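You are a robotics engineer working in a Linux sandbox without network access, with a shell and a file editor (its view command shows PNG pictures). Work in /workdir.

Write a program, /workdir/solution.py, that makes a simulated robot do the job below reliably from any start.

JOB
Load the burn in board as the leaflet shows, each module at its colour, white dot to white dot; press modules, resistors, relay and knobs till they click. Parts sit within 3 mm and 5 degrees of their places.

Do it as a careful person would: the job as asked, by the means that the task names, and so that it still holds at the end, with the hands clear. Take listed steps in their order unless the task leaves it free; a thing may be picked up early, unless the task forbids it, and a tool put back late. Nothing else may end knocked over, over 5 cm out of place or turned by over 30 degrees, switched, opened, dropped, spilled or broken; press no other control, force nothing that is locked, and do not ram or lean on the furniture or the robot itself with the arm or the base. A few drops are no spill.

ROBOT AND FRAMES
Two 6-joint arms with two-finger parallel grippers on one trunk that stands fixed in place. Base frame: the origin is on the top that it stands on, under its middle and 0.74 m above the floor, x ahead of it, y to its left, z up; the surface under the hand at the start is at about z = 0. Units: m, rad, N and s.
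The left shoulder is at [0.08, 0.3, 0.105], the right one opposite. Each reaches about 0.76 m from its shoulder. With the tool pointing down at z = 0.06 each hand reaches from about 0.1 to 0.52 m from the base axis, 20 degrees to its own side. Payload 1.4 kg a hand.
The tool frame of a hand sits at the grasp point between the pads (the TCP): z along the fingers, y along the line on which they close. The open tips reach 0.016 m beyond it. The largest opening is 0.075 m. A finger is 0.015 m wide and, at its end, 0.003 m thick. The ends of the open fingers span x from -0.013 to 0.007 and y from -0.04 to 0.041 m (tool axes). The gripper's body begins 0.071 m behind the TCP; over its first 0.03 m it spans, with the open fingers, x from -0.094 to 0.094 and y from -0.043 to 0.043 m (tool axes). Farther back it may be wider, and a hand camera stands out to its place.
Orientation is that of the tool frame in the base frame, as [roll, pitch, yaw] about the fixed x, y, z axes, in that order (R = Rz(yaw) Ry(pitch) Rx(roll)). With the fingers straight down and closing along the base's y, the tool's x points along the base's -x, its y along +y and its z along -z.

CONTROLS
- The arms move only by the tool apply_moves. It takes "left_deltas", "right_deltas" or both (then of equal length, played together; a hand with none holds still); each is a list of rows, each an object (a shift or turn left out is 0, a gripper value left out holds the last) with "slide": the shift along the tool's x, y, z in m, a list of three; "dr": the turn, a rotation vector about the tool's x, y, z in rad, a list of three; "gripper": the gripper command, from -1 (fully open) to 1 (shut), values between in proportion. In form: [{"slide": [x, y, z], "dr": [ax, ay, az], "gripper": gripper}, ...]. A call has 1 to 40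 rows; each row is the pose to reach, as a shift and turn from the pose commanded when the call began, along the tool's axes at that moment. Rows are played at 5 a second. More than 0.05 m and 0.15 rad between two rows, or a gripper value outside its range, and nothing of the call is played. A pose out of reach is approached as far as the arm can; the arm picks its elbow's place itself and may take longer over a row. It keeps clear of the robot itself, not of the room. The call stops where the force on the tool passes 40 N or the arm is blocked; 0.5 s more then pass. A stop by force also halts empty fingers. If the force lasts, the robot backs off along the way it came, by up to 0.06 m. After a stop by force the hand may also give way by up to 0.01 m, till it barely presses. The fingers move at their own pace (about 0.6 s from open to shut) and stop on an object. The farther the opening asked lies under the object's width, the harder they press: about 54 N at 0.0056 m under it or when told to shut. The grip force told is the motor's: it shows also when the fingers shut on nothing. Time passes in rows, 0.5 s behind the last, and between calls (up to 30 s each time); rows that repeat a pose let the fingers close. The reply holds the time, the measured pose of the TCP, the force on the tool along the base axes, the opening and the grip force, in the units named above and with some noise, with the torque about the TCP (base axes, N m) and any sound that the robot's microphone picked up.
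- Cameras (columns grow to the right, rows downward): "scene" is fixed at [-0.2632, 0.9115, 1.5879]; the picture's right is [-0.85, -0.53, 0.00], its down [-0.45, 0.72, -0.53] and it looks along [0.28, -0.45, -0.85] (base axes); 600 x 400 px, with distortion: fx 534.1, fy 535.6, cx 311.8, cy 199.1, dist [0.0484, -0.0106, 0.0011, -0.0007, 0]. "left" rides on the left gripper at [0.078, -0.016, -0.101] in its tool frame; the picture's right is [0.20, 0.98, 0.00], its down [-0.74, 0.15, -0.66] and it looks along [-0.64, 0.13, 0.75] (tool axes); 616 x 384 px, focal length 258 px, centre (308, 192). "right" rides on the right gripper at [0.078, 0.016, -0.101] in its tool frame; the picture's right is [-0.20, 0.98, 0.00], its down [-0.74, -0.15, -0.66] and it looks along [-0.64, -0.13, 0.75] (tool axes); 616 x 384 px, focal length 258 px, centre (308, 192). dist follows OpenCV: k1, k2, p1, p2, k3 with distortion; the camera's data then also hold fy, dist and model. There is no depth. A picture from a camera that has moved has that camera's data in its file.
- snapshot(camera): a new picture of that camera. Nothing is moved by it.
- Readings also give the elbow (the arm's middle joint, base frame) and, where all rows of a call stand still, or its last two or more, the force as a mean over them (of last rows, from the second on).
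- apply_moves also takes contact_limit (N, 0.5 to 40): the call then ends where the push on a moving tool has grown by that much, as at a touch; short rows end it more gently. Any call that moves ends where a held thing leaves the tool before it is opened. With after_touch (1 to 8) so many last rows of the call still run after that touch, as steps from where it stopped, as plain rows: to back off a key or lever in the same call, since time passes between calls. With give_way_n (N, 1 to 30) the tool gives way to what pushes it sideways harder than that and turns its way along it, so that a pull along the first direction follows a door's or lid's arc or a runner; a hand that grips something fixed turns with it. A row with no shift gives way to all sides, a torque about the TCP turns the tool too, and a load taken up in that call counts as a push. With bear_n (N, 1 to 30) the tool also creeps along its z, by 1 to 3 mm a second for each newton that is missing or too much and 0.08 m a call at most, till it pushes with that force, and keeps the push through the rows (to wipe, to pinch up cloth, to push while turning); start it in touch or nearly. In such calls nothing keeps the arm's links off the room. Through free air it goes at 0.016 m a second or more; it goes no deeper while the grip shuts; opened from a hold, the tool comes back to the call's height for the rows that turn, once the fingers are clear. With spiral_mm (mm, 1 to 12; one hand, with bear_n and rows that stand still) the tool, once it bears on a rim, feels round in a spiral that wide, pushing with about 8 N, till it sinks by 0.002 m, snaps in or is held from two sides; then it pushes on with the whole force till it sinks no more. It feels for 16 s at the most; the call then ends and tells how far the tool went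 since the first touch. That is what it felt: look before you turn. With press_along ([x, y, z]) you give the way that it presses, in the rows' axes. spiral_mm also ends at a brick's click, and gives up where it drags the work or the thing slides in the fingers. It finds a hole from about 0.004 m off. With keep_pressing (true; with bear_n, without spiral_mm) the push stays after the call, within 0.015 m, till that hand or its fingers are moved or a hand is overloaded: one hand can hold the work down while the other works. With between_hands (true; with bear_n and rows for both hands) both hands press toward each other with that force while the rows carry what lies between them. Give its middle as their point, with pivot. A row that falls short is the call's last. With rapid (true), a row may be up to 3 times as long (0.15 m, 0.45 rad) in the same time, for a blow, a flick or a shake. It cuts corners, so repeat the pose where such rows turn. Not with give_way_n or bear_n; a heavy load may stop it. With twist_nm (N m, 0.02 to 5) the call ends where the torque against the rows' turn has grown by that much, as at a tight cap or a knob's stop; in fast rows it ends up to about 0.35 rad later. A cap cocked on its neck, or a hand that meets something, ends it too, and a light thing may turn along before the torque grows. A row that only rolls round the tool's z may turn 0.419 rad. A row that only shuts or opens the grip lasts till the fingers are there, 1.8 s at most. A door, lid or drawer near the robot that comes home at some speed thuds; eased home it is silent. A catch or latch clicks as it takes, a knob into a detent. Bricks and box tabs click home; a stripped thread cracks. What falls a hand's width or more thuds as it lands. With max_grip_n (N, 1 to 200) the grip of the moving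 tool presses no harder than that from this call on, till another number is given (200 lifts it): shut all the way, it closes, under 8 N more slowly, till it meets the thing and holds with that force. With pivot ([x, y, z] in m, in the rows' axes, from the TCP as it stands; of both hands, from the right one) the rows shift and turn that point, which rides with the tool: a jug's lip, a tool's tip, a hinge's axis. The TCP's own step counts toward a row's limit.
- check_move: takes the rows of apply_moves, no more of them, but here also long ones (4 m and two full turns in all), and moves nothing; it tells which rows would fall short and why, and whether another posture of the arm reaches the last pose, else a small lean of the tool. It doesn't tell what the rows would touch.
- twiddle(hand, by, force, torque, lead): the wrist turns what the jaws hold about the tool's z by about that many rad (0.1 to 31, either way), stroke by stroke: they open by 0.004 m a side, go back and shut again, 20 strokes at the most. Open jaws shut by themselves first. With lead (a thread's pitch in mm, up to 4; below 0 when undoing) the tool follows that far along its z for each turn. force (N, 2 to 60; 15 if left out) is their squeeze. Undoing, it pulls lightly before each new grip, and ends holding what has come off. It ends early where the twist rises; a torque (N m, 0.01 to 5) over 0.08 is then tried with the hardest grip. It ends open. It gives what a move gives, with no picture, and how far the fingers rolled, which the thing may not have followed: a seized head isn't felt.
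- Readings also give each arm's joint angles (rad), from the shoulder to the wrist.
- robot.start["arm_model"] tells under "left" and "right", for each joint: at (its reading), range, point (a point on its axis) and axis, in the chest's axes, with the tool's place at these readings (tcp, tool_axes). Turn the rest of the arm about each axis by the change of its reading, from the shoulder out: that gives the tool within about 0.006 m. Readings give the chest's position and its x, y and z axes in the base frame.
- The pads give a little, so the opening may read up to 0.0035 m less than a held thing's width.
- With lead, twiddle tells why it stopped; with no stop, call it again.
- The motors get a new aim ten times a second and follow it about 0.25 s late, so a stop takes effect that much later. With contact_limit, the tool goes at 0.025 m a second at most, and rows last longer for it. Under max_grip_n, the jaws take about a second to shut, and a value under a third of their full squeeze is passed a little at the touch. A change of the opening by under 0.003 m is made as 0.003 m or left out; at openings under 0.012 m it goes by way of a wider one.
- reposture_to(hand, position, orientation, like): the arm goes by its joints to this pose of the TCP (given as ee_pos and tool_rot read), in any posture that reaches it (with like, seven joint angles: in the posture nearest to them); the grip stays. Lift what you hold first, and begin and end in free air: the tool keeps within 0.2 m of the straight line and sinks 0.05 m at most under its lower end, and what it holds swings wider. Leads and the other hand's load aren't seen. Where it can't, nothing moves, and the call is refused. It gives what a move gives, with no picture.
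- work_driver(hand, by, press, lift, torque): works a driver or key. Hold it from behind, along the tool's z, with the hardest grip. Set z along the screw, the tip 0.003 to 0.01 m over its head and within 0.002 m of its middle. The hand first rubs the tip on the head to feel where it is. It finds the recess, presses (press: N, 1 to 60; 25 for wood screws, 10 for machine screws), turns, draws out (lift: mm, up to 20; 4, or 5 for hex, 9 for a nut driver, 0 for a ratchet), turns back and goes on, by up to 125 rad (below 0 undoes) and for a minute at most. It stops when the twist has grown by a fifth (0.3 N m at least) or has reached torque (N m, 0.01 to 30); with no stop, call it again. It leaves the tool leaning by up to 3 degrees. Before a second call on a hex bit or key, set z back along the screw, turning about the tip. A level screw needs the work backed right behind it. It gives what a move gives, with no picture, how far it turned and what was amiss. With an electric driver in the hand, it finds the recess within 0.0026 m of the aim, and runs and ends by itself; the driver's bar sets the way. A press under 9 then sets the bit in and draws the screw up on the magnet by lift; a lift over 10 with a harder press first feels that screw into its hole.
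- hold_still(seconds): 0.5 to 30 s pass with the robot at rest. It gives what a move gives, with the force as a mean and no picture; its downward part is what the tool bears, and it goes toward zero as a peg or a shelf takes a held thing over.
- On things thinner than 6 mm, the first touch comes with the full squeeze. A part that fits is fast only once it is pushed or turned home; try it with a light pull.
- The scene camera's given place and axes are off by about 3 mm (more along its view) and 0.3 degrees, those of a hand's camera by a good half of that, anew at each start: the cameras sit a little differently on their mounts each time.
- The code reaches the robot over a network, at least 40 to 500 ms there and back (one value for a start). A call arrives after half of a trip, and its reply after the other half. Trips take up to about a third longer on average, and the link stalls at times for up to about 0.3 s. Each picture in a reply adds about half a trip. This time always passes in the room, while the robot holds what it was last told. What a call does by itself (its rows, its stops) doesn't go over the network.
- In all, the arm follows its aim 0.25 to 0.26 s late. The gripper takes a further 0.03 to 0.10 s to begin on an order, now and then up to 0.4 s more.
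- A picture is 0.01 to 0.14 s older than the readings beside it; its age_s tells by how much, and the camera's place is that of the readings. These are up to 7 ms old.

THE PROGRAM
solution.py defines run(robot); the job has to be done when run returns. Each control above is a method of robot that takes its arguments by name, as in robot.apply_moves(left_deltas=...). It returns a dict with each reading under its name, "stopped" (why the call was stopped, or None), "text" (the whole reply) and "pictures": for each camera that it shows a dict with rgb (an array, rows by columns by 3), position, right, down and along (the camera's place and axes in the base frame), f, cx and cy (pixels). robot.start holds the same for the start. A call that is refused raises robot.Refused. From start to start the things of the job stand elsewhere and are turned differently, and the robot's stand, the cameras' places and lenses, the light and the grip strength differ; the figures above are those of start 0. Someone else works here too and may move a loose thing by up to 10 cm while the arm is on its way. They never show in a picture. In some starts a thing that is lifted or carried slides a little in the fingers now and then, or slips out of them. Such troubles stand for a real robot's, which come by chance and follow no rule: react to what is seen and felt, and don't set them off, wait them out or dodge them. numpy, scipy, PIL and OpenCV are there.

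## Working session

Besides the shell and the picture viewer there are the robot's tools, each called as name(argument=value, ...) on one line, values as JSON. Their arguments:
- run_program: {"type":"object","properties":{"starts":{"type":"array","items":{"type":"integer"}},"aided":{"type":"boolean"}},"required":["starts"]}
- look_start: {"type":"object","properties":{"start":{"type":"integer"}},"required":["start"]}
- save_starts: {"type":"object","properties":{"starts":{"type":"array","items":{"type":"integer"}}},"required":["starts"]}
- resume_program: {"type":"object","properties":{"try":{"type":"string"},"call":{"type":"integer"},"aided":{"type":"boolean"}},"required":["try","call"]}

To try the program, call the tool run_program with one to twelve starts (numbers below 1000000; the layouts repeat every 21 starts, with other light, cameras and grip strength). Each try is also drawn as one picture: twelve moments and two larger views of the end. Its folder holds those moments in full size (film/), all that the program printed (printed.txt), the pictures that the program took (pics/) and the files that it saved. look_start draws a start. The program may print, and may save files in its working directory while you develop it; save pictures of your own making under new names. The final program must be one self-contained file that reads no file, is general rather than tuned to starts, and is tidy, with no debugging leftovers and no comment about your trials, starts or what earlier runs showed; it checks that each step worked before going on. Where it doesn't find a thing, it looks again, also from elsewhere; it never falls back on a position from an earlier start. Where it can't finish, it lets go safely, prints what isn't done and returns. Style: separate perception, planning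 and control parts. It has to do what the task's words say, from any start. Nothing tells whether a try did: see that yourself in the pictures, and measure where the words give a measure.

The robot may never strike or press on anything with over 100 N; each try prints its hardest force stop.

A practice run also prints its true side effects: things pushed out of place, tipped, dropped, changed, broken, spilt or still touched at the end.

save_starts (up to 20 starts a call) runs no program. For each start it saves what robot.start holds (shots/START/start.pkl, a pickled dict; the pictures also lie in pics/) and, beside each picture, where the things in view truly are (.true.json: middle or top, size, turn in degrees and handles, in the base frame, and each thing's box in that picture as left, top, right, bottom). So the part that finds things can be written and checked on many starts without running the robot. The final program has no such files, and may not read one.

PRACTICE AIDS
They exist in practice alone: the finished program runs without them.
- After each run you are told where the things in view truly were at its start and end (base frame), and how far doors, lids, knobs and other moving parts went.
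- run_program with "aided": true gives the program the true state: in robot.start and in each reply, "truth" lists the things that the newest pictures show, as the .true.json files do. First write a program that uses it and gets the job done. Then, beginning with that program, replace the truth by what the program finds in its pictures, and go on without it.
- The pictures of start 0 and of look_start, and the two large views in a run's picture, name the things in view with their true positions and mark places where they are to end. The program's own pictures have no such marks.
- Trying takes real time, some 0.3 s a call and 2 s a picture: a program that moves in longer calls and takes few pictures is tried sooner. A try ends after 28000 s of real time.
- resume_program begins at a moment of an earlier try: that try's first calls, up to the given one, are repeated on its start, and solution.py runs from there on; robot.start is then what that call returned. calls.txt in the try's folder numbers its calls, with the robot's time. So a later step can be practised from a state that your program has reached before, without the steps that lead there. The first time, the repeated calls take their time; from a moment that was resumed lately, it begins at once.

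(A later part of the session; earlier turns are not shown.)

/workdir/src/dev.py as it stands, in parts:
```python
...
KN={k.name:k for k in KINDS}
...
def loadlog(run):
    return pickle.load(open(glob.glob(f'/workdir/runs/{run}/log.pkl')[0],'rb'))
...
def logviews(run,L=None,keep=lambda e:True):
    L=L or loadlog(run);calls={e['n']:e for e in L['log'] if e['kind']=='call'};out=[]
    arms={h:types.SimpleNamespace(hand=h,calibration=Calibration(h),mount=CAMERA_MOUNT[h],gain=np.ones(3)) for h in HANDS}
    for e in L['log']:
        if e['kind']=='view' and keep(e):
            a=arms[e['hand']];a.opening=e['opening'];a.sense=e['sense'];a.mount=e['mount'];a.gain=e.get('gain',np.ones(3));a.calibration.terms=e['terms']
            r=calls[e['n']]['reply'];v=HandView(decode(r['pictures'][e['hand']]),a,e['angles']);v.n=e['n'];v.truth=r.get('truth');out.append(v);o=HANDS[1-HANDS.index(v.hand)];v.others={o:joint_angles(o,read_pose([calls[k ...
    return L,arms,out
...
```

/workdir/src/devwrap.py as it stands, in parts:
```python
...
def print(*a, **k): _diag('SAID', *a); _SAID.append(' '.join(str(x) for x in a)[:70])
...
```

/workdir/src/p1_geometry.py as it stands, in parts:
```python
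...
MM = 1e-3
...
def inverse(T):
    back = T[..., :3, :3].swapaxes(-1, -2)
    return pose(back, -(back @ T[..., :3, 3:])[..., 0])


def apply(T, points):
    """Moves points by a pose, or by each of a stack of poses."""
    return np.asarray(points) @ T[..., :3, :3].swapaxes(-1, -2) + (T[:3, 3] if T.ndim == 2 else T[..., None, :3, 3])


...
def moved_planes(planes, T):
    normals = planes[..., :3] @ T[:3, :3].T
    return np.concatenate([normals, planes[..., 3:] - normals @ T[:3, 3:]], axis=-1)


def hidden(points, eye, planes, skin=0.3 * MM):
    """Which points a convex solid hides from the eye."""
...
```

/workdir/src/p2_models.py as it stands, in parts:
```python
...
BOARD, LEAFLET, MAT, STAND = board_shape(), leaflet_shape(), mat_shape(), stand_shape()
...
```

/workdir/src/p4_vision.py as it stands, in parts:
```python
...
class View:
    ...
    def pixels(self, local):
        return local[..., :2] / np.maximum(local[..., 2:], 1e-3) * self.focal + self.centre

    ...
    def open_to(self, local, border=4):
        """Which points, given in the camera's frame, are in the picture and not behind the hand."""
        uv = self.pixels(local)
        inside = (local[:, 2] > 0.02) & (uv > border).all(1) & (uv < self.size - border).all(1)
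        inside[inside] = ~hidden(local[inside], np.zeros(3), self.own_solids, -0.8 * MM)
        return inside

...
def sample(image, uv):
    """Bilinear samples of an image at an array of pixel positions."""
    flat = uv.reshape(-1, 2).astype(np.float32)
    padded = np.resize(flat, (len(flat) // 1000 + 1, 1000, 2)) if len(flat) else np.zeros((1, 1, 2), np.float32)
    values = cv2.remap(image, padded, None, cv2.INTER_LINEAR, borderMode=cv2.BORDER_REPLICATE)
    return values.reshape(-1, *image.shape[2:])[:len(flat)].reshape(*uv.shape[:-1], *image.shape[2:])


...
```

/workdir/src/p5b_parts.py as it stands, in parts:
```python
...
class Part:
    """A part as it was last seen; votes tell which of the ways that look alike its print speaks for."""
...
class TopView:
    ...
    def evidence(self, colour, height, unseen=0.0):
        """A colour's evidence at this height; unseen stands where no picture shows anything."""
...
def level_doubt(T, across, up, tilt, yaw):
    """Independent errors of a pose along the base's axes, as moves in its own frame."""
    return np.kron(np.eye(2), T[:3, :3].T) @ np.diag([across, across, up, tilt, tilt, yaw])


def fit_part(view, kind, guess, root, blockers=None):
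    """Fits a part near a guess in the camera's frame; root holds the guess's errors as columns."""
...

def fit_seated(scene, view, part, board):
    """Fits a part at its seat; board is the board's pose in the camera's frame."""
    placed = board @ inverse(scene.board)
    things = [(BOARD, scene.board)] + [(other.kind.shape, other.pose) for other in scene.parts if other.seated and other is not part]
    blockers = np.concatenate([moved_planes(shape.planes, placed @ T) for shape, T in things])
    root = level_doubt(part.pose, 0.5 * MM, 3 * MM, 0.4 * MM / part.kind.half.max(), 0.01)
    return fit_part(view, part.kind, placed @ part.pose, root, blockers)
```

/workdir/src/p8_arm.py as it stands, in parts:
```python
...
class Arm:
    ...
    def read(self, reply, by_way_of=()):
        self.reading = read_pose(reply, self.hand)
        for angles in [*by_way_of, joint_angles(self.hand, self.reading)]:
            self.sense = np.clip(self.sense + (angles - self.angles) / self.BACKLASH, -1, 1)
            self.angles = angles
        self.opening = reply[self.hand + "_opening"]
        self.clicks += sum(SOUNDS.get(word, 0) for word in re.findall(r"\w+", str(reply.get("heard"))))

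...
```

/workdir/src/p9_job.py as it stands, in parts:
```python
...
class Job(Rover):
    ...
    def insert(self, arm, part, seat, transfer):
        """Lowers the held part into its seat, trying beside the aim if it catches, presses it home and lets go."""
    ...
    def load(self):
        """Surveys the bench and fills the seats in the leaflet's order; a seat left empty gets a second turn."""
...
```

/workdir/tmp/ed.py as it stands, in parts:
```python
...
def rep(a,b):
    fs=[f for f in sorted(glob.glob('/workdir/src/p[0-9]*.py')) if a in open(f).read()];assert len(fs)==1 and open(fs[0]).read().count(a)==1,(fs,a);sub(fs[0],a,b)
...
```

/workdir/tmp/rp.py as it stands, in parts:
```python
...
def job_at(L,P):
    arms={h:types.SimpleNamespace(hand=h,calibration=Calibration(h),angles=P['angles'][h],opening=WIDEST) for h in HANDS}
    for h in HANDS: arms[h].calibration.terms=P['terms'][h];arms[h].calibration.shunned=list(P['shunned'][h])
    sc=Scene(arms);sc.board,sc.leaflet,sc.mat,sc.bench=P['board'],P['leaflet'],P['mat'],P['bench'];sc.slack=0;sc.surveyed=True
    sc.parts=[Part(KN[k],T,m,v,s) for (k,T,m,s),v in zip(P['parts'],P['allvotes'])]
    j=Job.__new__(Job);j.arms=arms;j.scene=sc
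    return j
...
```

```bash
cd /workdir && cat src/p5_perceive.py; sed -n 1,252p src/p4_vision.py
```

```text
class HandView(View):
    """A picture from a hand's camera, with the readings of its arm."""

    def __init__(self, picture, arm, angles):
        self.picture, self.arm, self.hand = picture, arm, arm.hand
        self.angles, self.sense, self.opening = angles, arm.sense.copy(), arm.opening
        self.renew()

    def renew(self):
        """Takes the colour balance and the camera's pose from what is now known of the arm."""
        self.mount = self.arm.mount
        super().__init__(self.picture, self.arm.gain, hand_shape(round(self.opening / MM)), inverse(self.mount))
        self.place()

    def place(self):
        self.tool = self.arm.calibration.tool(self.angles, self.sense)
        self.camera = self.tool @ self.mount


def colour_balance(views):
    """The gains that give the bench its usual colour in a camera's pictures."""
    points = bench_grid(0.01)[12:50, 22:-22].reshape(-1, 3)
    colours = np.vstack([sample(view.picture["rgb"], view.project(points[view.sees(points)])) for view in views])
    red, green, blue = colours.T.astype(float)
    bench = colours[(blue > 0.97 * red) & (blue > 0.97 * green) & (blue < 1.9 * red) & (blue > 45)]
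    return BENCH_COLOUR / np.median(bench, axis=0) if len(bench) > 100 else np.ones(3)


def fit_mount(views):
    """Where the camera sits on the tool, from the outline of the open fingers, which alone stay sharp in a blend of its pictures."""
    nominal, fingers = inverse(CAMERA_MOUNT[views[0].hand]), Shape()
    fingers.edges = hand_shape(WIDEST / MM).edges
    prior = adjoint(nominal).T @ spread(*mm(2.5, 2.5, 3.5, 3, 3, 3)) @ adjoint(nominal)
    blend = View(dict(views[0].picture, rgb=np.mean([view.picture["rgb"] for view in views], axis=0, dtype=np.float32)))
    starts = pose(None, mm(*itertools.product((-4, 0, 4), (-4, 0, 4), range(-12, 13, 4)))) @ nominal
    fits = [fit_edges(blend, fingers, start, prior, reaches=(7, 5, 3, 2, 1.5, 1.5), anchor=nominal) for start in starts]
    best = max(fits, key=lambda fit: fit.quality)
    return inverse(best.pose if best.quality > 0.55 else nominal)


def bench_grid(cell):
    """Level points all over the bench, in rows along x and columns along y."""
    x, y = np.mgrid[-0.02:0.78:cell, -0.62:0.62:cell]
    return np.stack([x, y, 0 * x], axis=-1)


def from_above(view, maps, grid, height):
    """Some of a view's maps, laid on a level grid at this height."""
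    local = apply(inverse(view.camera), grid + height * UP)
    uv = view.pixels(local)
    return np.array([sample(image, uv) for image in maps]) * (local[..., 2] > 0.03)


def camera_doubt(T, shift_sigma, turn_sigma):
    """Moves in the frame of a thing, at T in the camera's frame, that stand for errors of the camera's pose."""
    return adjoint(inverse(T)) @ np.diag([shift_sigma] * 3 + [turn_sigma] * 3)


def board_is_sure(fit, least=70):
    return fit.quality > 0.52 and fit.count > least


def search_board(view, shape, guess, slack, blockers=None):
    """Fits the board near a guess, in the camera's frame, that may be off by slack times a few millimetres."""
    def fit_from(start, reaches):
        return fit_edges(view, shape, start, spread(*[0.02] * 3, *[0.2] * 3), blockers, reaches)

    root = np.hstack([np.diag([2 * MM, 2 * MM, 0, 0, 0, 0.006])[:, [0, 1, 5]], camera_doubt(guess, MM, 0.007)]) * slack
    rng, best = np.random.default_rng(0), fit_from(guess, (4, 3, 2, 1.5))
    for attempt in range(6):
        if best.quality > 0.72:
            break
        start = guess @ from_vector(root @ rng.standard_normal(9) * 0.7 * (attempt > 0))
        near = search_pose(view, shape, start, root, rounds=12, count=160, blurs=(5, 3, 2, 1))
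        best = max(best, fit_from(near, (5, 4, 3, 2, 1.5, 1.5)), key=lambda fit: fit.quality)
    if slack > 2 and board_is_sure(best):
        others = [fit_from(best.pose @ shift(x), (2, 1.5)) for x in (COLUMNS[:2] - COLUMNS[1::-1])]
        best = max([best] + others, key=lambda fit: fit.quality)
    return best


def find_board(view, shape):
    """Seeks the board all over the bench in one picture; gives its fit, or None."""
    cell, size = 6 * MM, 29
    grid = bench_grid(cell)
    tops = {colour: rows[rows[:, 5] > 0.5] for colour, rows in shape.patches.items()}
    seen = {colour: from_above(view, [view.evidence(colour, 2.0)], grid, BOARD_TOP + rows[:, 2].mean())[0]
            for colour, rows in tops.items() if len(rows)}
    peaks = []
    for yaw in np.arange(0, 360, 6) * DEG:
        score = 0
        for colour in seen:
            cells = np.round(apply(turn(2, yaw), tops[colour][:, :3])[:, :2] / cell).astype(int) + size
            kernel = np.zeros((2 * size + 1, 2 * size + 1), np.float32)
            np.add.at(kernel, tuple(cells.T), tops[colour][:, 6])
            score = score + cv2.filter2D(seen[colour], -1, kernel, borderType=cv2.BORDER_CONSTANT)
        peaks.append((score.max(), *grid.reshape(-1, 3)[score.argmax(), :2], yaw))
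    best = max(peaks)
    if best[0] < 0.12 * sum(rows[:, 6].sum() for rows in tops.values()):
        return None
    opposite = max(peak for peak in peaks if np.cos(peak[3] - best[3]) < -0.9)
    fits = [search_board(view, shape, inverse(view.camera) @ planar(x, y, yaw, BOARD_TOP), 4) for _, x, y, yaw in (best, opposite)]
    best = max(fits, key=lambda fit: fit.quality)
    return best if best.quality > 0.68 and best.count > 400 else None


def sighting(view, fit):
    """What a fit of the board tells about its arm, allowing for what the arm's model cannot hold."""
    seen = view.mount @ fit.pose
    doubt = camera_doubt(seen, 0.4 * MM, 0.0015)
    covariance = 4 * np.linalg.inv(fit.information + spread(*[0.1] * 6)) + doubt @ doubt.T
    return Sighting(view.hand, view.angles, view.sense, seen, np.linalg.inv(np.linalg.cholesky(covariance)))

# ======================================================================================
# Perception
# ======================================================================================

class View:
    """A picture with its camera, its colour maps and the solids of the hand that took it."""

    def __init__(self, picture, gain=1.0, hand=None, hand_pose=None):
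        View.rgb.fget.cache_clear()
        View.evidence.cache_clear()
        self.picture, self.gain = picture, np.float32(gain)
        self.focal = np.array([picture["f"], picture.get("fy", picture["f"])])
        self.centre = np.array([picture["cx"], picture["cy"]]) - 0.5
        self.size = np.array(picture["rgb"].shape[1::-1])
        self.camera = camera_pose(picture)
        self.free = np.pad(np.ones(self.size[::-1] - 2, np.uint8), 1)
        self.own_solids = []
        if hand is not None:
            self.own_solids = moved_planes(hand.planes, hand_pose)
            for corners in hand.hulls:
                self.cover(apply(hand_pose, corners))

    @property
    @lru_cache(maxsize=2)
    def rgb(self):
        return cv2.GaussianBlur(self.picture["rgb"] * self.gain, (0, 0), 0.6)

    def pixels(self, local):
        return local[..., :2] / np.maximum(local[..., 2:], 1e-3) * self.focal + self.centre

    def project(self, points):
        return self.pixels(apply(inverse(self.camera), points))

    def open_to(self, local, border=4):
        """Which points, given in the camera's frame, are in the picture and not behind the hand."""
        uv = self.pixels(local)
        inside = (local[:, 2] > 0.02) & (uv > border).all(1) & (uv < self.size - border).all(1)
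        inside[inside] = ~hidden(local[inside], np.zeros(3), self.own_solids, -0.8 * MM)
        return inside

    def sees(self, points, border=4):
        return self.open_to(apply(inverse(self.camera), np.atleast_2d(points)), border)

    @lru_cache(maxsize=24)
    def evidence(self, colour, blur=1.0):
        """A map that is 1 where the colour shows, -1 where it does not and 0 where nothing is known."""
        signed = (2 * COLOUR_MAPS[colour](*cv2.split(self.rgb)) - 1) * self.free
        return cv2.GaussianBlur(signed.astype(np.float32), (0, 0), blur)

    def cover(self, corners):
        """Leaves out of the colour maps what lies behind a solid, given by its corners in the camera's frame."""
        outline = cv2.convexHull(self.pixels(corners).astype(np.float32)).round().astype(np.int32)
        cv2.fillConvexPoly(self.free, outline, 0)
        cv2.polylines(self.free, [outline], True, 0, 3)


def camera_pose(picture):
    u, _, v = np.linalg.svd(np.array([picture["right"], picture["down"], picture["along"]], float).T)
    return pose(u @ v, picture["position"])


def sample(image, uv):
    """Bilinear samples of an image at an array of pixel positions."""
    flat = uv.reshape(-1, 2).astype(np.float32)
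    padded = np.resize(flat, (len(flat) // 1000 + 1, 1000, 2)) if len(flat) else np.zeros((1, 1, 2), np.float32)
    values = cv2.remap(image, padded, None, cv2.INTER_LINEAR, borderMode=cv2.BORDER_REPLICATE)
    return values.reshape(-1, *image.shape[2:])[:len(flat)].reshape(*uv.shape[:-1], *image.shape[2:])


def ramp(x, low, high):
    return np.clip((x - low) / (high - low), 0, 1)


def visible_edges(view, shape, T, blockers=None):
    """The edge samples that show when the shape stands at T in the camera's frame."""
    edges = shape.edges
    eye = inverse(T)[:3, 3]
    sight = unit(eye - edges[:, :3])
    first, second = (edges[:, 6:9] * sight).sum(1), (edges[:, 9:12] * sight).sum(1)
    shown = np.where(edges[:, 16] > 0, first * second < 0, np.maximum(first, second) > 0.12)
    edges = edges[shown]
    edges = edges[view.open_to(apply(T, edges[:, :3]))]
    edges = edges[~hidden(edges[:, :3], eye, shape.planes)]
    if blockers is not None and len(blockers):
        edges = edges[~hidden(apply(T, edges[:, :3]), np.zeros(3), blockers, -0.3 * MM)]
    return edges


def edge_normals(view, edges, T):
    """Pixel positions of edge samples and their outward normals in the picture."""
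    local = apply(T, edges[:, :3])
    uv = view.pixels(local)
    along = unit(view.pixels(local + edges[:, 3:6] @ T[:3, :3].T * 1e-4) - uv)
    normal = along[:, ::-1] * (1, -1)
    outward = view.pixels(local + edges[:, 12:15] @ T[:3, :3].T * 1e-4) - uv
    return uv, normal * np.where((normal * outward).sum(1) < 0, -1, 1)[:, None]


def measure_edges(view, edges, T, reach):
    """Seeks each edge across its line; gives the pixel found, the normal and the edge's strength."""
    uv, normal = edge_normals(view, edges, T)
    offsets = np.arange(-reach - 1, reach + 1.1, 0.5)
    across = uv[:, None] + normal[:, None] * offsets[:, None]
    aside = (normal[:, ::-1] * (1, -1))[:, None]
    profile = sum(sample(view.rgb, across + aside * k) for k in (-0.9, 0, 0.9)) / 3
    slope = profile[:, 2:] - profile[:, :-2]
    step = edges[:, 15:16]
    strength = np.where(step == 0, np.linalg.norm(slope, axis=2), np.maximum(slope.sum(2) * step, 0) / 3 ** 0.5)
    before, middle, after = strength[:, :-2], strength[:, 1:-1], strength[:, 2:]
    offsets = offsets[2:-2]
    peaks = (middle >= before) & (middle > after)
    merit = peaks * np.sqrt(middle) * np.exp(-0.5 * (offsets / (0.7 * reach)) ** 2)
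    pick = np.arange(len(uv)), merit.argmax(1)
    bend = np.minimum(before[pick] - 2 * middle[pick] + after[pick], -1e-6)
    offset = offsets[pick[1]] + 0.25 * np.clip((before[pick] - after[pick]) / bend, -1, 1)
    return uv + normal * offset[:, None], normal, middle[pick] * peaks[pick]


def edge_jacobian(view, points, normal, T):
    """How far each edge moves across its line for a small move of the shape in its own frame."""
    local = apply(T, points)
    scaled = normal * view.focal / local[:, 2:]
    pull = np.c_[scaled, -(scaled * local[:, :2]).sum(1) / local[:, 2]] @ T[:3, :3]
    return np.hstack([pull, np.cross(points, pull)])


@dataclass
class Fit:
    pose: np.ndarray
    quality: float
    count: int
    information: np.ndarray
    match: float = 0.0
    area: float = 1.0


def fit_edges(view, shape, T, prior, blockers=None, reaches=(3, 2, 1.5), anchor=None):
    """Refines a shape's pose in the camera's frame until its edges lie on the picture's.

    prior is the information matrix of the anchor pose, for moves in the shape's own frame.
    """
    anchor = T if anchor is None else anchor
    edges = visible_edges(view, shape, T, blockers)
    if len(edges) < 12:
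        return Fit(T, 0.0, 0, np.zeros((6, 6)))
    for reach in reaches:
        found, normal, strength = measure_edges(view, edges, T, reach)
        trust = ramp(strength, 3, 14)
        for _ in range(4):
            miss = ((found - view.pixels(apply(T, edges[:, :3]))) * normal).sum(1)
            weight = trust / (1 + (miss / (0.3 * reach)) ** 2) ** 2 / (0.8 * reach) ** 2
            J = edge_jacobian(view, edges[:, :3], normal, T)
            information = J.T @ (J * weight[:, None])
            pull = J.T @ (weight * miss) - prior @ to_vector(inverse(anchor) @ T)
            T = T @ from_vector(np.linalg.solve(information + prior, pull))
    agree = trust * np.exp(-0.5 * (miss / 0.6) ** 2)
    return Fit(T, float(agree.mean()), int(agree.sum()), information)


def colour_score(view, shape, poses, blur=1.0):
    """For each pose in the camera's frame: pixels that agree with the shape's colours less those that don't, and all that show."""
    rotation, place = poses[:, :3, :3].astype(np.float32), poses[:, None, :3, 3].astype(np.float32)
    score, shown = np.zeros(len(poses)), np.zeros(len(poses))
    for colour, patches in shape.patches.items():
        patches = patches.astype(np.float32)
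        local = patches[:, :3] @ rotation.transpose(0, 2, 1) + place
        normals = patches[:, 3:6] @ rotation.transpose(0, 2, 1)
        facing = np.maximum(-(normals * local).sum(2), 0)
        area = patches[:, 6] * facing * view.focal.prod() / np.maximum(local[..., 2], 0.05) ** 3
        uv = view.pixels(local)
        area *= sample(view.free, uv)
        evidence = sample(view.evidence(colour, blur), uv)
        if colour == "white":
            evidence = np.where(normals @ view.camera[2, :3] > 0.6, evidence, sample(view.evidence("shaded", blur), uv))
        score += (area * evidence).sum(1)
        shown += np.abs(area).sum(1)
    return score, shown


def search_pose(view, shape, T, root, rounds=7, count=160, blurs=(2.0, 1.0)):
    """Narrows a cloud of poses round T down to those that match the colours best.

    The columns of root are independent moves, in the shape's frame, of one standard deviation each.
    """
    rng = np.random.default_rng(0)
    size = root.shape[1]
    mean, scatter = np.zeros(size), np.eye(size)
    for k in range(rounds):
        draws = mean + rng.standard_normal((count, size)) @ np.linalg.cholesky(scatter).T
        draws[0] = mean
        score, shown = colour_score(view, shape, T @ from_vector(draws @ root.T), blurs[k * len(blurs) // rounds])
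        score = score - 0.004 * np.median(shown) * np.square(draws).sum(1)
        best = draws[np.argsort(-score)[:count // 8]]
        mean = best.mean(0)
        scatter = 0.85 * np.atleast_2d(np.cov(best.T)) + 0.15 * scatter + 1e-6 * np.eye(size)
    return T @ from_vector(root @ mean)


def green_map(r, g, b):
    return ramp((g - np.maximum(r, b)) / (g + 10), 0.02, 0.16)


def socket_map(r, g, b):
    warm = ramp((r - np.maximum(g, b)) / (r + 10), -0.14, -0.04)
    return warm * ramp(cv2.erode(np.maximum(r, g), np.ones((3, 3))), 95, 65)


def red_map(r, g, b):
    return ramp((r - np.maximum(g, b)) / (r + 10), 0.29, 0.43)


def pink_map(r, g, b):
    return ramp((r - g) / (r + 10), 0.08, 0.18) * ramp((b - g) / (r + 10), -0.06, -0.01)


def blue_map(r, g, b):
    return ramp((b - (r + g) / 2) / (b + 10), 0.21, 0.32)


def yellow_map(r, g, b):
    return ramp((np.minimum(r, g) - b) / (r + 10), 0.22, 0.4) * ramp(r / (g + 5), 0.85, 1.0)


def pale_map(r, g, b):
    """1 on lit white, beige or bare metal, a half on the greys that these have in shade."""
    level = np.maximum(r, g) + 10
    blueness = (b - r) / level
    plain = ramp(np.abs(r - g) / level, 0.23, 0.14) * ramp((g - b) / level, 0.3, 0.2)
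    lit, shaded = ramp(g, 100, 125) * ramp(blueness, 0.22, 0.14), ramp(g, 45, 65) * ramp(blueness, 0.14, 0.06)
    return plain * np.maximum(lit, shaded / 2)


def white_map(r, g, b):
    return pale_map(r, g, b) * ramp((g - b) / (np.maximum(r, g) + 10), 0.125, 0.09)


def shaded_map(r, g, b):
    """What an upright white face may look like."""
    level = np.maximum(r, g) + 10
    grey = ramp(g, 16, 28) * ramp((b - r) / level, 0.1, 0.03) * ramp(np.abs(r - g) / level, 0.22, 0.14) * ramp(g, 140, 110)
    return np.maximum(white_map(r, g, b), grey)


def black_map(r, g, b):
    level = np.maximum(np.maximum(r, g), b)
    tint = (level - np.minimum(np.minimum(r, g), b)) / (level + 10)
    return np.maximum(ramp(level, 48, 30), ramp(tint, 0.16, 0.09) * ramp(level, 100, 72))


COLOUR_MAPS = {"green": green_map, "socket": socket_map, "red": red_map, "pink": pink_map, "blue": blue_map,
               "yellow": yellow_map, "pale": pale_map, "white": white_map, "shaded": shaded_map, "black": black_map}
```

```bash
cd /workdir && cat src/devwrap.py; cat src/dev.py; cat mk.sh; sed -n 1,3p tmp/rp.py; sed -n 95,255p src/p2_models.py
```

```text
# ---- development logging (not part of the final program) ----
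import pickle as _pickle, time as _time, traceback as _tb, builtins as _bi
_LOG = []; _OUT = []; _SAID = []
def _note(kind, **k): _LOG.append(dict(kind=kind, **k))
def _diag(*a): _OUT.append('%d ' % _R.n + ' '.join(str(x) for x in a))
def print(*a, **k): _diag('SAID', *a); _SAID.append(' '.join(str(x) for x in a)[:70])
class _Robot:
    def __init__(s, r): s._r = r; s.start = r.start; s.Refused = r.Refused; s.n = 0; s.t = 0; s.pics = 0
    def __getattr__(s, name):
        f = getattr(s._r, name)
        def call(**k):
            s.n += 1
            try: r = f(**k)
            except s.Refused as e:
                _diag('   REFUSED', name, e); _note('refused', name=name, args=k, text=str(e)); raise
            c = {a: b for a, b in r.items() if a not in ('pictures',)}
            c['pictures'] = {a: dict(p, rgb=cv2.imencode('.png', p['rgb'])[1]) for a, p in (r.get('pictures') or {}).items()}
            if 'left_ee_pos' in r: s.last = r
            s.pics += len(c['pictures']); s.t = r.get('time_s', s.t)
            odd = {a: b for a, b in r.items() if not a.startswith(('left_', 'right_', 'chest', 'time', 'text', 'truth', 'pictures', 'taken', 'left joints allow', 'right joints allow', 'stops so far', 'stopped in')) and b}
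            if odd and odd != {'heard': 'snap'}: _diag('   call', name, str(odd)[:260])
            _note('call', name=name, args=k, reply=c, n=s.n)
            return r
        return call
_run = run
_snapshot = Arm.snapshot
def _snap(arm):
    v = _snapshot(arm); v.n = arm.robot.n
    _note('view', n=v.n, hand=v.hand, angles=v.angles, sense=v.sense, opening=v.opening, mount=v.mount, gain=arm.gain, by=_tb.extract_stack()[-3].name, terms=arm.calibration.terms.copy())
    return v
Arm.snapshot = _snap
_send = Arm.send
def _sendlog(arm, commands, *a, **k):
    before = dict(angles=arm.angles.copy(), command=arm.command.copy(), sense=arm.sense.copy())
    try: _send(arm, commands, *a, **k)
    finally: _note('send', n=arm.robot.n, hand=arm.hand, before=before, commands=np.array(commands), angles=arm.angles.copy(), force=_R.last[arm.hand + '_ft_force'], by=_tb.extract_stack()[-2].name, tool=arm.tool, opening=arm.opening)
Arm.send = _sendlog
_FITS = []
def _watch(name):
    f = globals()[name]
    def g(*a, **k):
        r = f(*a, **k)
        v = [x for x in a if isinstance(x, View)][0]
        kind = [x.name if isinstance(x, Kind) else x.kind.name for x in a if isinstance(x, (Kind, Part))]
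        _note('fit', f=name, n=v.n, what=kind and kind[0], pose=r.pose, quality=r.quality, match=r.match, count=r.count, camera=v.camera)
        _FITS.append('%s%.2f%+.1f' % (name.split('_')[1][0], r.quality, r.match) if name != 'fit_loaded_board' else 'B%.2f/%d' % (r.quality, r.count))
        return r
    globals()[name] = g
for _n in ('refit_loose', 'fit_held', 'fit_loaded_board', 'fit_seated'): _watch(_n)
def _state(job):
    s = job.scene
    return dict(board=s.board, leaflet=s.leaflet, mat=s.mat, bench=s.bench, parts=[(p.kind.name, p.pose, p.merit, p.seated) for p in s.parts], allvotes=[p.votes for p in s.parts],
                terms={h: a.calibration.terms.copy() for h, a in job.arms.items()}, angles={h: a.angles for h, a in job.arms.items()}, shunned={h: list(a.calibration.shunned) for h, a in job.arms.items()})
_plan = Job.plan
def _planlog(job, part, seat, *a):
    t = _plan(job, part, seat, *a)
    _note('plan', n=_R.n, seat=seat and seat.name, seatpose=seat and seat.pose, transfer=t and dict(vars(t)), votes=part.votes, part=job.scene.parts.index(part), **_state(job))
    if t is None: _diag('  no plan', part.kind.name, part.pose[:3, 3].round(3))
    return t
Job.plan = _planlog
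def _tilt(T): return '%.0f' % (np.arccos(np.clip(-T[2, 2], -1, 1)) / DEG)
_STAT = dict(moves=0, tries=0, taps=0, searches=0)
def _wrap(cls, name, text):
    f = getattr(cls, name)
    def g(job, *a, **k):
        n = _R.n; r = None
        try:
            r = f(job, *a, **k); return r
        finally:
            s = text(job, r, n, *a)
            if s: _diag(s, *_FITS[-8:]); _FITS.clear()
    setattr(cls, name, g)
def _count(k): _STAT[k] += 1; return ''
_wrap(Job, 'pick', lambda j, r, n, arm, part, seen, t: _count('moves') + ' pick %s %s at %.3f %.3f %.3f tilt %s>%s w%.0f cost %.1f final %d' % (part.kind.name, arm.hand, *seen[:3, 3], _tilt(t.source @ t.grip), _tilt(t.target @ t.grip), t.width / MM, t.cost, t.final))
_wrap(Job, 'set_down', lambda j, r, n, arm, part, t: '  down at %.3f %.3f' % tuple(t.target[:2, 3]))
_wrap(Job, 'line_up', lambda j, r, n, arm, part, held, in_board, foot: _count('tries') + '  lined up' + ('' if r is None else ' held moved %.1fmm %.1fdeg, board off %.1fmm' % (gap(held, r[0])[0] / MM, gap(held, r[0])[1] / DEG, gap(j.scene.board @ in_board, r[1] @ in_board)[0] / MM)))
_wrap(Arm, 'press', lambda a, r, n, *x: '  pressed %d steps' % (_R.n - n - 1))
_wrap(Job, 'confirm', lambda j, r, n, arm, part, seat, clicked: '%s: clicked %d home %d' % (seat.name, clicked, part.seated))
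_wrap(Job, 'tap', lambda j, r, n, *a: _count('taps') + '  tap %s' % r)
_wrap(Rover, 'search', lambda j, r, n, kind, *a: _count('searches') + '  search %s -> %d' % (kind.name, j.count(kind)))
_wrap(Rover, 'survey', lambda j, r, n: _note('survey', n=_R.n, **_state(j)) or 'survey %d parts, least merit %.2f' % (len(j.scene.parts), min([p.merit for p in j.scene.parts] + [9])))
def run(robot):
    global _R
    np.set_printoptions(precision=3, suppress=True, linewidth=200)
    _R = _Robot(robot); t = _time.process_time()
    try: _run(_R)
    except Exception: _bi.print(_tb.format_exc()[-600:]); raise
    finally:
        _bi.print('calls', _R.n, 'pics', _R.pics, 'sim %.0f' % _R.t, 'cpu %.0f' % (_time.process_time() - t), _STAT, 'said', len(_SAID), _SAID[:3], _SAID[3:][-1:])
        open('diag.txt', 'w').write('\n'.join(_OUT) + '\n')
        _pickle.dump(dict(start=robot.start, log=_LOG), open('log.pkl', 'wb'))
_wrap(Rover, 'notice_newcomers', lambda j, r, n, *a: r and '  NEWCOMER %s %s %.2f' % (j.scene.parts[-1].kind.name, j.scene.parts[-1].pose[:3, 3], j.scene.parts[-1].merit))
import sys,pickle,cv2,numpy as np,time,glob
sys.path.insert(0,'/workdir/src')
import explib as X
np.set_printoptions(precision=4,suppress=True,linewidth=200)
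for _f in sorted(glob.glob('/workdir/src/p[0-9]*.py')): exec(compile(open(_f).read(),_f,'exec'))
KN={k.name:k for k in KINDS}
rot_z=lambda a:turn(2,a)
def snaps(run): return [e for e in pickle.load(open(f'/workdir/runs/{run}/log.pkl','rb')) if e['kind']=='snap']
def draw(view,items,sc=2,crop=None,gamma=1):
    im=view.picture['rgb'][...,::-1]
    im=(255*(np.clip(im,0,255)/255.)**(1/gamma)).astype(np.uint8)
    im=cv2.resize(im,None,fx=sc,fy=sc,interpolation=cv2.INTER_CUBIC)
    for it in items:
        shape,T=it[:2];col=it[2] if len(it)>2 else (0,255,255)
        e=visible_edges(view,shape,T,it[3] if len(it)>3 else None)
        for u in view.pixels(apply(T,e[:,:3])):
            cv2.circle(im,tuple(int(x) for x in ((u+.5)*sc-.5)*16),8 if sc<4 else 14,col,-1,cv2.LINE_AA,4)
    if crop is not None:
        x,y,w,h=[int(v*sc) for v in crop];P=int(300*sc);im=np.pad(im,((P,P),(P,P),(0,0)))[max(0,P+y-h):P+y+h,max(0,P+x-w):P+x+w]
    return cv2.rotate(im,cv2.ROTATE_180)
def tile(ims,cols,out):
    ims=list(ims);H=max(i.shape[0] for i in ims);W=max(i.shape[1] for i in ims)
    ims=[np.pad(i,((0,H-i.shape[0]),(0,W-i.shape[1]),(0,0))) for i in ims]
    while len(ims)%cols: ims.append(np.zeros_like(ims[0]))
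    cv2.imwrite(out,np.vstack([np.hstack(ims[i:i+cols]) for i in range(0,len(ims),cols)]))
def label(im,t):
    im=np.ascontiguousarray(im);cv2.putText(im,t,(3,14),0,.45,(0,0,0),3);cv2.putText(im,t,(3,14),0,.45,(255,255,255),1);return im
def tune(build,P,obs,names=None,reaches=(3,3,2,2,1.5,1.5,1.5),damp=.05,verbose=True):
    """obs: list of dict(v=view,T=pose,prior=info,anchor=pose or None,arg=extra for build,blockers)"""
    P=dict(P);names=names or list(P)
    for reach in reaches:
        H=np.eye(len(names))*damp;g=np.zeros(len(names));res={};qs=[];cache={}
        for o in obs:
            arg=o.get('arg',())
            if arg not in cache:
                B=build(P,*arg);base=B.edges[:,:3].copy()
                dP=np.stack([(build({**P,n:P[n]+.01},*arg).edges[:,:3]-base)/.01 for n in names],-1)
                B.edges[:,16]=B.edges[:,16]+np.arange(len(base))*100;cache[arg]=B,dP
            B,dP=cache[arg];v=o['v'];anchor=o.setdefault('anchor',o['T'])
            f=fit_edges(v,B,o['T'],o['prior'],o.get('blockers'),reaches=(reach,reach),anchor=anchor);o['T']=T=f.pose;qs.append(f.quality);o['q']=f.quality
            e=visible_edges(v,B,T,o.get('blockers'));idx=(e[:,16]//100).astype(int);tag=(e[:,16]%100).astype(int)
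            if len(e)<12: continue
            found,n,st=measure_edges(v,e,T,reach)
            miss=((found-v.pixels(apply(T,e[:,:3])))*n).sum(1)
            w=ramp(st,3,14)/(1+(miss/(.35*reach))**2)**2/(.8*reach)**2
            J=edge_jacobian(v,e[:,:3],n,T);Jp=np.einsum('ni,nik->nk',J[:,:3],dP[idx])
            A=np.linalg.inv(J.T@(J*w[:,None])+o['prior']);C=Jp.T@(J*w[:,None])
            H+=Jp.T@(Jp*w[:,None])-C@A@C.T;g+=Jp.T@(w*miss)-C@A@(J.T@(w*miss)-o['prior']@to_vector(inverse(anchor)@T))
            for t in set(tag): res.setdefault(t,[]).append(np.c_[miss,st][tag==t])
        for n,x in zip(names,np.linalg.solve(H,g)): P[n]+=x*1.2
    if verbose:
        print('quality',np.round(qs,2));print({n:round(float(x),2) for n,x in P.items()})
        for t,r in sorted(res.items()):
            r=np.vstack(r);print(t,len(r),'med %.2f medabs %.2f strength %.0f'%(np.median(r[:,0]),np.median(abs(r[:,0])),np.median(r[:,1])),end='; ')
        print()
    return P
import os,types
def loadlog(run):
    return pickle.load(open(glob.glob(f'/workdir/runs/{run}/log.pkl')[0],'rb'))
def decode(p): return dict(p,rgb=cv2.imdecode(p['rgb'],1))
def logviews(run,L=None,keep=lambda e:True):
    L=L or loadlog(run);calls={e['n']:e for e in L['log'] if e['kind']=='call'};out=[]
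    arms={h:types.SimpleNamespace(hand=h,calibration=Calibration(h),mount=CAMERA_MOUNT[h],gain=np.ones(3)) for h in HANDS}
    for e in L['log']:
        if e['kind']=='view' and keep(e):
            a=arms[e['hand']];a.opening=e['opening'];a.sense=e['sense'];a.mount=e['mount'];a.gain=e.get('gain',np.ones(3));a.calibration.terms=e['terms']
            r=calls[e['n']]['reply'];v=HandView(decode(r['pictures'][e['hand']]),a,e['angles']);v.n=e['n'];v.truth=r.get('truth');out.append(v);o=HANDS[1-HANDS.index(v.hand)];v.others={o:joint_angles(o,read_pose([calls[k]['reply'] for k in sorted(calls) if k<=e['n'] and o+'_ee_pos' in calls[k]['reply']][-1],o))}
    return L,arms,out
def alltruth(L):
    T={}
    for r in [L['start']]+[e['reply'] for e in L['log'] if e['kind']=='call']:
        for t in r.get('truth') or []: T[t['name'],tuple(np.round(t['centre'],3))]=t
    return list(T.values())
#!/bin/bash
# mk.sh [extra main]  -> solution.py with development logging
cd /workdir; cat src/p[0-9]*.py $@ src/devwrap.py > solution.py; python -c "import ast;ast.parse(open('solution.py').read())"
"re-plan from a logged plan entry: rp.py RUN n"
import sys;sys.path.insert(0,'/workdir/src');sys.path.insert(0,'/workdir/tmp')
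from dev import *
    tells apart, lies the ways it can lie on the bench; entry is how far it goes into its seat.
    """
    name: str
    colour: str
    half: np.ndarray
    shape: Shape
    count: int
    same_use: np.ndarray
    same_look: np.ndarray
    lies: np.ndarray
    entry: float
    lettering: Lettering = None


FACES_UP = np.array([np.eye(4), turn(0, -np.pi / 2), turn(1, np.pi / 2), turn(0, np.pi / 2), turn(1, -np.pi / 2), turn(0, np.pi)]).round()


def box_turns(half):
    """The turns that map a box with these half sizes onto itself, the identity first."""
    turns = pose(Rotation.create_group("O").as_matrix().round(), np.zeros(3))
    turns = turns[np.argsort(-np.trace(turns, axis1=1, axis2=2), kind="stable")]
    return turns[np.abs(np.abs(turns[:, :3, :3]) @ half - half).max(1) < 0.5 * MM]


def module_shape(colour):
    shape = Shape(2.5 * MM)
    body, lid, dot = rectangle(*mm(0, 0, 26, 40)), rectangle(*mm(0, 3.58, 16.5, 27.6)), mm(-8.08, -15.43)
    shape.block(body, *mm(-8.5, 3.5))
    shape.prism(body, *mm(-7.4, 3.4), solid=False)
    shape.block(lid, *mm(3.5, 8.3))
    shape.mark(lid, 8.05 * MM, -1)
    shape.mark(circle(*dot, 3.57 * MM, 12), 4.25 * MM, -1)

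    def covered(points):
        under_lid = (np.abs(points[:, :2] - mm(0, 3.6)) < mm(9.5, 15)).all(1)
        return (points[:, 2] > 3.4 * MM) & (under_lid | (np.linalg.norm(points[:, :2] - dot, axis=1) < 4 * MM))

    shape.paint_box(colour, mm(-13, -20, -8.5), mm(13, 20, 3.5), spare=covered)
    shape.paint_box("pale", mm(-8.3, -10.2, 3.5), mm(8.3, 17.4, 8.3), "+Z")
    shape.paint("white", np.c_[circle(*dot, 2 * MM, 4), [4.25 * MM] * 4], UP, 20 * MM ** 2)
    return shape


def plain_shape(colour, half):
    shape = Shape(2.5 * MM)
    shape.prism(rectangle(0, 0, *2 * half[:2]), -half[2], half[2])
    shape.paint_box(colour, -half, half)
    return shape


def knob_shape(radius=8 * MM, half=9 * MM):
    shape = Shape(2 * MM)
    shape.block(circle(0, 0, radius, 8), -half, half)
    shape.prism(circle(0, 0, radius - 0.1 * MM, 40), 0.6 * MM - half, half - 0.6 * MM, smooth=True, solid=False)
    ring = np.c_[circle(0, 0, 1, 16), np.zeros(16)]
    for z in np.linspace(-0.8, 0.8, 5) * half:
        shape.paint("black", ring * radius + z * UP, ring, radius * half * np.pi / 20)
    for side, share in itertools.product((-1, 1), (0.5, 0.87)):
        shape.paint("black", ring * radius * share + side * half * UP, side * UP, np.pi * radius ** 2 / 32)
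    return shape


def sink_shape():
    shape = Shape(4 * MM)
    plate, top, fin, end, hole = mm(-5.7, 10.5, 79.7, 118, 3.56)
    shape.block(rectangle(0, 0, 2 * end, 30 * MM), -top, plate)
    for y in mm(-13.6, -4.53, 4.53, 13.6):
        shape.block(rectangle(0, y, 2 * fin, 2.82 * MM), plate, top)
        shape.mark(rectangle(0, y, 2 * fin, 2.82 * MM), top, -1)
        shape.paint_box("white", (-fin, y - 1.4 * MM, plate), (fin, y + 1.4 * MM, top), "+Z", 6 * MM)
    for side in (-1, 1):
        shape.mark(circle(side * POST_COLUMN, 0, hole, 16), plate, 1)
        shape.line((side * end, -15 * MM, plate), (side * end, 15 * MM, plate), UP, out=(side, 0, 0), step=-1, count=12)
        for y in mm(-15, 15):
            shape.line((side * fin, y, plate), (side * end, y, plate), UP, out=(0, np.sign(y), 0), step=-1)
        low, high = sorted([side * (fin + 4 * MM), side * end])
        shape.paint_box("white", (low, -15 * MM, -top), (high, 15 * MM, plate), "+Z", 4 * MM,
                        spare=lambda points: np.hypot(np.abs(points[:, 0]) - POST_COLUMN, points[:, 1]) < hole + MM)
    return shape


def part_kinds():
    single, both_ways, round_about = (turn(2, np.arange(n) * 2 * np.pi / n).round(12) for n in (1, 2, 24))
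    resistor, relay, module, knob, sink = mm((14, 6, 14), (11, 11, 16), (13, 20, 8.5), (8, 8, 9), (118, 15, 10.5))
    depth, two_ways = SOCKET_RIM - SOCKET_FLOOR, FACES_UP[:2]
    return (Kind("resistor", "white", resistor, plain_shape("white", resistor), 4, both_ways, box_turns(resistor), two_ways,
                 depth, Lettering("5W 47R", shift(*mm(0, -6, 4.2)) @ turn(0, np.pi / 2), mm(10.5, 2))),
            Kind("relay", "yellow", relay, plain_shape("yellow", relay), 1, single, box_turns(relay), two_ways,
                 depth, Lettering("RELAY", shift(z=16 * MM), mm(8, 1.85))),
            Kind("red module", "red", module, module_shape("red"), 4, single, single, FACES_UP, depth),
            Kind("blue module", "blue", module, module_shape("blue"), 4, single, single, FACES_UP, depth),
            Kind("heat sink", "white", sink, sink_shape(), 2, both_ways, both_ways, single, PIN_TOP - POST_SHOULDER),
            Kind("knob", "black", knob, knob_shape(), 4, round_about, np.concatenate([round_about, round_about @ FACES_UP[-1]]),
                 two_ways, 11 * MM, Lettering("", FACES_UP[-1] @ shift(z=knob[2]), mm(3.5, 3.5))))


@lru_cache(maxsize=None)
def part_points(kind):
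    return np.vstack([surface_points(corners, 6 * MM) for corners in kind.shape.hulls])


def stand_shape():
    """The robot's own mast and bases."""
    shape = Shape()
    shape.block(circle(0.015, 0, 0.055, 8), 0, 0.09)
    shape.block(circle(0.01, 0, 0.035, 8), 0, 0.6)
    for side in (-1, 1):
        shape.block(circle(0.06, 0.3 * side, 0.045, 8), 0, 0.15)
        shape.block(rectangle(0.06, 0.3 * side, 0.08, 0.205), 0, 0.004)
    return shape


@lru_cache(maxsize=None)
def surroundings_shape(slack=0.0):
    """The wall and the neighbours' gear, from the middle of the bench; slack is how well that is known."""
    shape = Shape()
    shape.block(rectangle(BENCH_BACK + 0.2 - slack, 0, 0.4, 2), 0, 1.0)
    for side in (-1, 1):
        shape.block(rectangle(0, (BENCH_SIDE + 0.25 - slack) * side, 1.2, 0.5), 0, 0.085)
        shape.block(rectangle(0.3 - slack, (BENCH_SIDE + 0.26 - slack) * side, 0.5, 0.5), 0, 0.4)
    return shape


def unseen_shape(slack=0.0):
    """Where parts and the leaflet may stand as long as they have not been found."""
    shape = Shape()
    shape.block(rectangle(0, 0, 1.2, 1.6), 0, 0.06)
    shape.solid([(x - slack, y, z) for y in (-0.32 - slack, 0.32 + slack)
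                 for x, z in ((0.16, 0), (0.25, 0.32), (0.5, 0.32), (0.5, 0))])
    return shape


def leaflet_shape():
    """The leaflet on its stand; x runs back from the middle of its lower edge."""
    shape = Shape()
    shape.solid([(x, y, z) for y in mm(-210, 210) for x, z in mm((0, 0), (0, 5), (149, 263), (165, 263), (165, 0))])
    lean, y = np.array([0.5, 0, 0.866]), np.arange(-205, 206, 10)
    sheet = [(up, across, 1) for up in (4, 12) for across in y]
    sheet += [(up, side * across, sign) for up in (4, 12, 25) for side in (-1, 1)
              for across, sign in ((198, 4), (206, 4), (216, -4), (226, -4))]
    for up, across, weight in sheet:
        shape.paint("white", [mm(0, across, 5) + lean * up * MM], UP, weight)
    for x in (-6, -14):
        shape.paint("white", np.c_[x + 0 * y, y, 0 * y] * MM, UP, -1)
    return shape


def mat_shape():
    shape = Shape()
    shape.block(rectangle(*mm(0, 0, 252, 172)), 0, MAT_TOP)
    x, y = np.mgrid[-140:141:10, -100:101:10].reshape(2, -1)
    inside = (np.abs(x) < 125) & (np.abs(y) < 85)
    for part, weight in ((inside, 1), (~inside, -1)):
        shape.paint("pink", np.c_[x * MM, y * MM, MAT_TOP + 0 * x][part], UP, weight)
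    return shape


BOARD, LEAFLET, MAT, STAND = board_shape(), leaflet_shape(), mat_shape(), stand_shape()
RESISTOR, RELAY, RED_MODULE, BLUE_MODULE, SINK, KNOB = part_kinds()
MODULES = (RED_MODULE, BLUE_MODULE)
KINDS = (SINK, *MODULES, RELAY, RESISTOR, KNOB)
```

```bash
cd /workdir && cat tmp/ed.py; PYTHONPATH=tmp python - <<'E'
from ed import *
rep('''def fit_seated(scene, view, part, board):
    """Fits a part at its seat; board is the board's pose in the camera's frame."""
    placed = board @ inverse(scene.board)
    things = [(BOARD, scene.board)] + [(other.kind.shape, other.pose) for other in scene.parts if other.seated and other is not part]
    blockers = np.concatenate([moved_planes(shape.planes, placed @ T) for shape, T in things])
    root = level_doubt(part.pose, 0.5 * MM, 3 * MM, 0.4 * MM / part.kind.half.max(), 0.01)
    return fit_part(view, part.kind, placed @ part.pose, root, blockers)''','''def on_board(scene, part, board):
    """A seated part's pose and the solids round it, given the board's pose in the camera's frame."""
    placed = board @ inverse(scene.board)
    things = [(BOARD, scene.board)] + [(other.kind.shape, other.pose) for other in scene.parts if other.seated and other is not part]
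    return placed @ part.pose, np.concatenate([moved_planes(shape.planes, placed @ T) for shape, T in things])


def fit_seated(scene, view, part, board):
    """Fits a part at its seat; board is the board's pose in the camera's frame."""
    T, blockers = on_board(scene, part, board)
    return fit_part(view, part.kind, T, level_doubt(part.pose, 0.5 * MM, 3 * MM, 0.4 * MM / part.kind.half.max(), 0.01), blockers)


def presence(scene, view, part, board):
    """How many pixels show a seated part's colour where they should, and how many should."""
    T, blockers = on_board(scene, part, board)
    patches = part.kind.shape.patches[part.kind.colour]
    local, normals = apply(T, patches[:, :3]), patches[:, 3:6] @ T[:3, :3].T
    facing = -(normals * local).sum(1)
    shown = (facing > 0) & view.open_to(local) & ((normals @ view.camera[2, :3] > 0.6) | (part.kind.colour != "white"))
    shown[shown] = ~hidden(local[shown], np.zeros(3), blockers, -MM)
    area = (patches[:, 6] * facing * view.focal.prod() / local[:, 2] ** 3)[shown]
    return np.array([area @ (1 + sample(view.evidence(part.kind.colour), view.pixels(local[shown]))) / 2, area.sum()])''')
rep('''def on_board(scene''','''def seated_among(scene''')
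import re
s=open('src/p5b_parts.py').read().replace('on_board(scene, part, board)','seated_among(scene, part, board)');open('src/p5b_parts.py','w').write(s)
E
grep -n "def hidden" -A16 src/p1_geometry.py
cat > tmp/pres.py <<'E'
import sys;sys.path.insert(0,'/workdir/src');sys.path.insert(0,'/workdir/tmp')
from rp import *
out=[]
for run in sys.argv[2:]:
    L=loadlog(run);PL=[e for e in L['log'] if e['kind']=='plan'];final=[(k,T) for k,T,m,s in PL[-1]['parts'] if s];held={};todo=[]
    for e in L['log']:
        if e['kind']=='plan': P=e
        if e['kind']=='fit' and e['f']=='fit_held': held[e['n']]=e
        if e['kind']=='fit' and e['f']=='fit_loaded_board' and e['n'] in held and e['quality']>.52 and e['count']>70: todo.append((P,e))
    for P,e in todo:
        _,_,(v,)=logviews('',L,lambda x:x['n']==e['n']);j=job_at(None,P);h=held[e['n']]
        v.own_solids=np.concatenate([v.own_solids,moved_planes(KN[h['what']].shape.planes,h['pose'])])
        for k,T in final:
            there=[p for p in j.scene.parts if p.seated and np.allclose(p.pose,T)]
            a,b=presence(j.scene,v,there[0] if there else Part(KN[k],T,1),e['pose'])
            out.append((run,e['n'],k,bool(there),a/max(b,1),b,h['what']))
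pickle.dump(out,open(sys.argv[1],'wb'))
E
(python tmp/pres.py tmp/p1.pkl 022_start59 022_start60 022_start61 & python tmp/pres.py tmp/p2.pkl 022_start63 022_start64 022_start65; wait) 2>&1 | tail -n 8
cat > tmp/pres2.py <<'E'
import pickle,numpy as np,sys
R=sum((pickle.load(open(f,'rb')) for f in sys.argv[1:]),[])
for k in sorted({r[2] for r in R}):
  for lo in (40,200):
    for t in (1,0):
        x=[r[4] for r in R if r[2]==k and r[3]==t and r[5]>lo]
        print(k,lo,'there' if t else 'empty',len(x),np.percentile(x,(0,1,5,50,95,99,100)).round(2) if x else '')
E
python tmp/pres2.py tmp/p1.pkl tmp/p2.pkl
```

```text
def sub(f,a,b,n=1):
    s=open(f).read();assert s.count(a)>=1,(f,a);open(f,'w').write(s.replace(a,b) if n==0 else s.replace(a,b,n))
def cut(f,a,b,new):
    s=open(f).read();i=s.index(a);j=s.index(b,i) if b else len(s);open(f,'w').write(s[:i]+new+s[j:])

import glob
def rep(a,b):
    fs=[f for f in sorted(glob.glob('/workdir/src/p[0-9]*.py')) if a in open(f).read()];assert len(fs)==1 and open(fs[0]).read().count(a)==1,(fs,a);sub(fs[0],a,b)
def span(a,b,new):
    fs=[f for f in sorted(glob.glob('/workdir/src/p[0-9]*.py')) if a in open(f).read()];assert len(fs)==1,(fs,a);cut(fs[0],a,b,new)
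216:def hidden(points, eye, planes, skin=0.3 * MM):
217-    """Which points a convex solid hides from the eye."""
218-    result = np.zeros(len(points), bool)
219-    for solid in planes:
220-        at_point = points @ solid[:, :3].T + solid[:, 3] + skin
221-        at_eye = solid[:, :3] @ eye + solid[:, 3] + skin
222-        near = np.flatnonzero(~(at_point[:, at_eye > 0] > 0).any(1))
223-        at_point = at_point[near]
224-        crossing = at_point / (at_point - at_eye + 1e-12)
225-        enter = np.where(at_point > 0, crossing, 0).max(1, initial=0)
226-        leave = np.where(at_eye > 0, crossing, 1).min(1, initial=1)
227-        result[near[enter < leave]] = True
228-    return result
229-
230-
231-class Terrain:
232-    """How high things stand, on a grid of 1 mm, and the same with everything widened by a margin."""
blue module 40 there 468 [0.31 0.52 0.8  0.96 1.   1.   1.  ]
blue module 40 empty 391 [0.   0.   0.   0.   0.04 0.58 0.88]
blue module 200 there 404 [0.31 0.74 0.82 0.96 0.99 1.   1.  ]
blue module 200 empty 374 [0.   0.   0.   0.   0.04 0.59 0.88]
heat sink 40 there 169 [0.64 0.65 0.72 0.97 1.   1.   1.  ]
heat sink 40 empty 344 [0.   0.   0.01 0.06 0.22 0.48 0.61]
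heat sink 200 there 169 [0.64 0.65 0.72 0.97 1.   1.   1.  ]
heat sink 200 empty 342 [0.   0.   0.01 0.06 0.19 0.35 0.61]
knob 40 there 47 [0.67 0.69 0.72 0.86 0.94 0.96 0.96]
knob 40 empty 371 [0.   0.   0.01 0.15 0.44 0.54 0.72]
knob 200 there 43 [0.67 0.69 0.72 0.86 0.94 0.96 0.96]
knob 200 empty 300 [0.   0.   0.04 0.16 0.45 0.54 0.6 ]
red module 40 there 417 [0.7  0.77 0.82 0.97 1.   1.   1.  ]
red module 40 empty 378 [0.   0.   0.   0.   0.04 0.43 0.7 ]
red module 200 there 332 [0.7  0.77 0.82 0.97 1.   1.   1.  ]
red module 200 empty 362 [0.   0.   0.   0.   0.03 0.43 0.7 ]
relay 40 there 84 [0.8  0.85 0.91 0.97 1.   1.   1.  ]
relay 40 empty 25 [0.   0.   0.01 0.06 0.54 0.88 0.99]
relay 200 there 77 [0.91 0.92 0.94 0.97 1.   1.   1.  ]
relay 200 empty 25 [0.   0.   0.01 0.06 0.54 0.88 0.99]
resistor 40 there 584 [0.47 0.6  0.89 0.99 1.   1.   1.  ]
resistor 40 empty 40 [0.   0.   0.   0.   0.46 0.51 0.52]
resistor 200 there 519 [0.47 0.6  0.95 1.   1.   1.   1.  ]
resistor 200 empty 30 [0.   0.   0.   0.   0.07 0.1  0.1 ]
```

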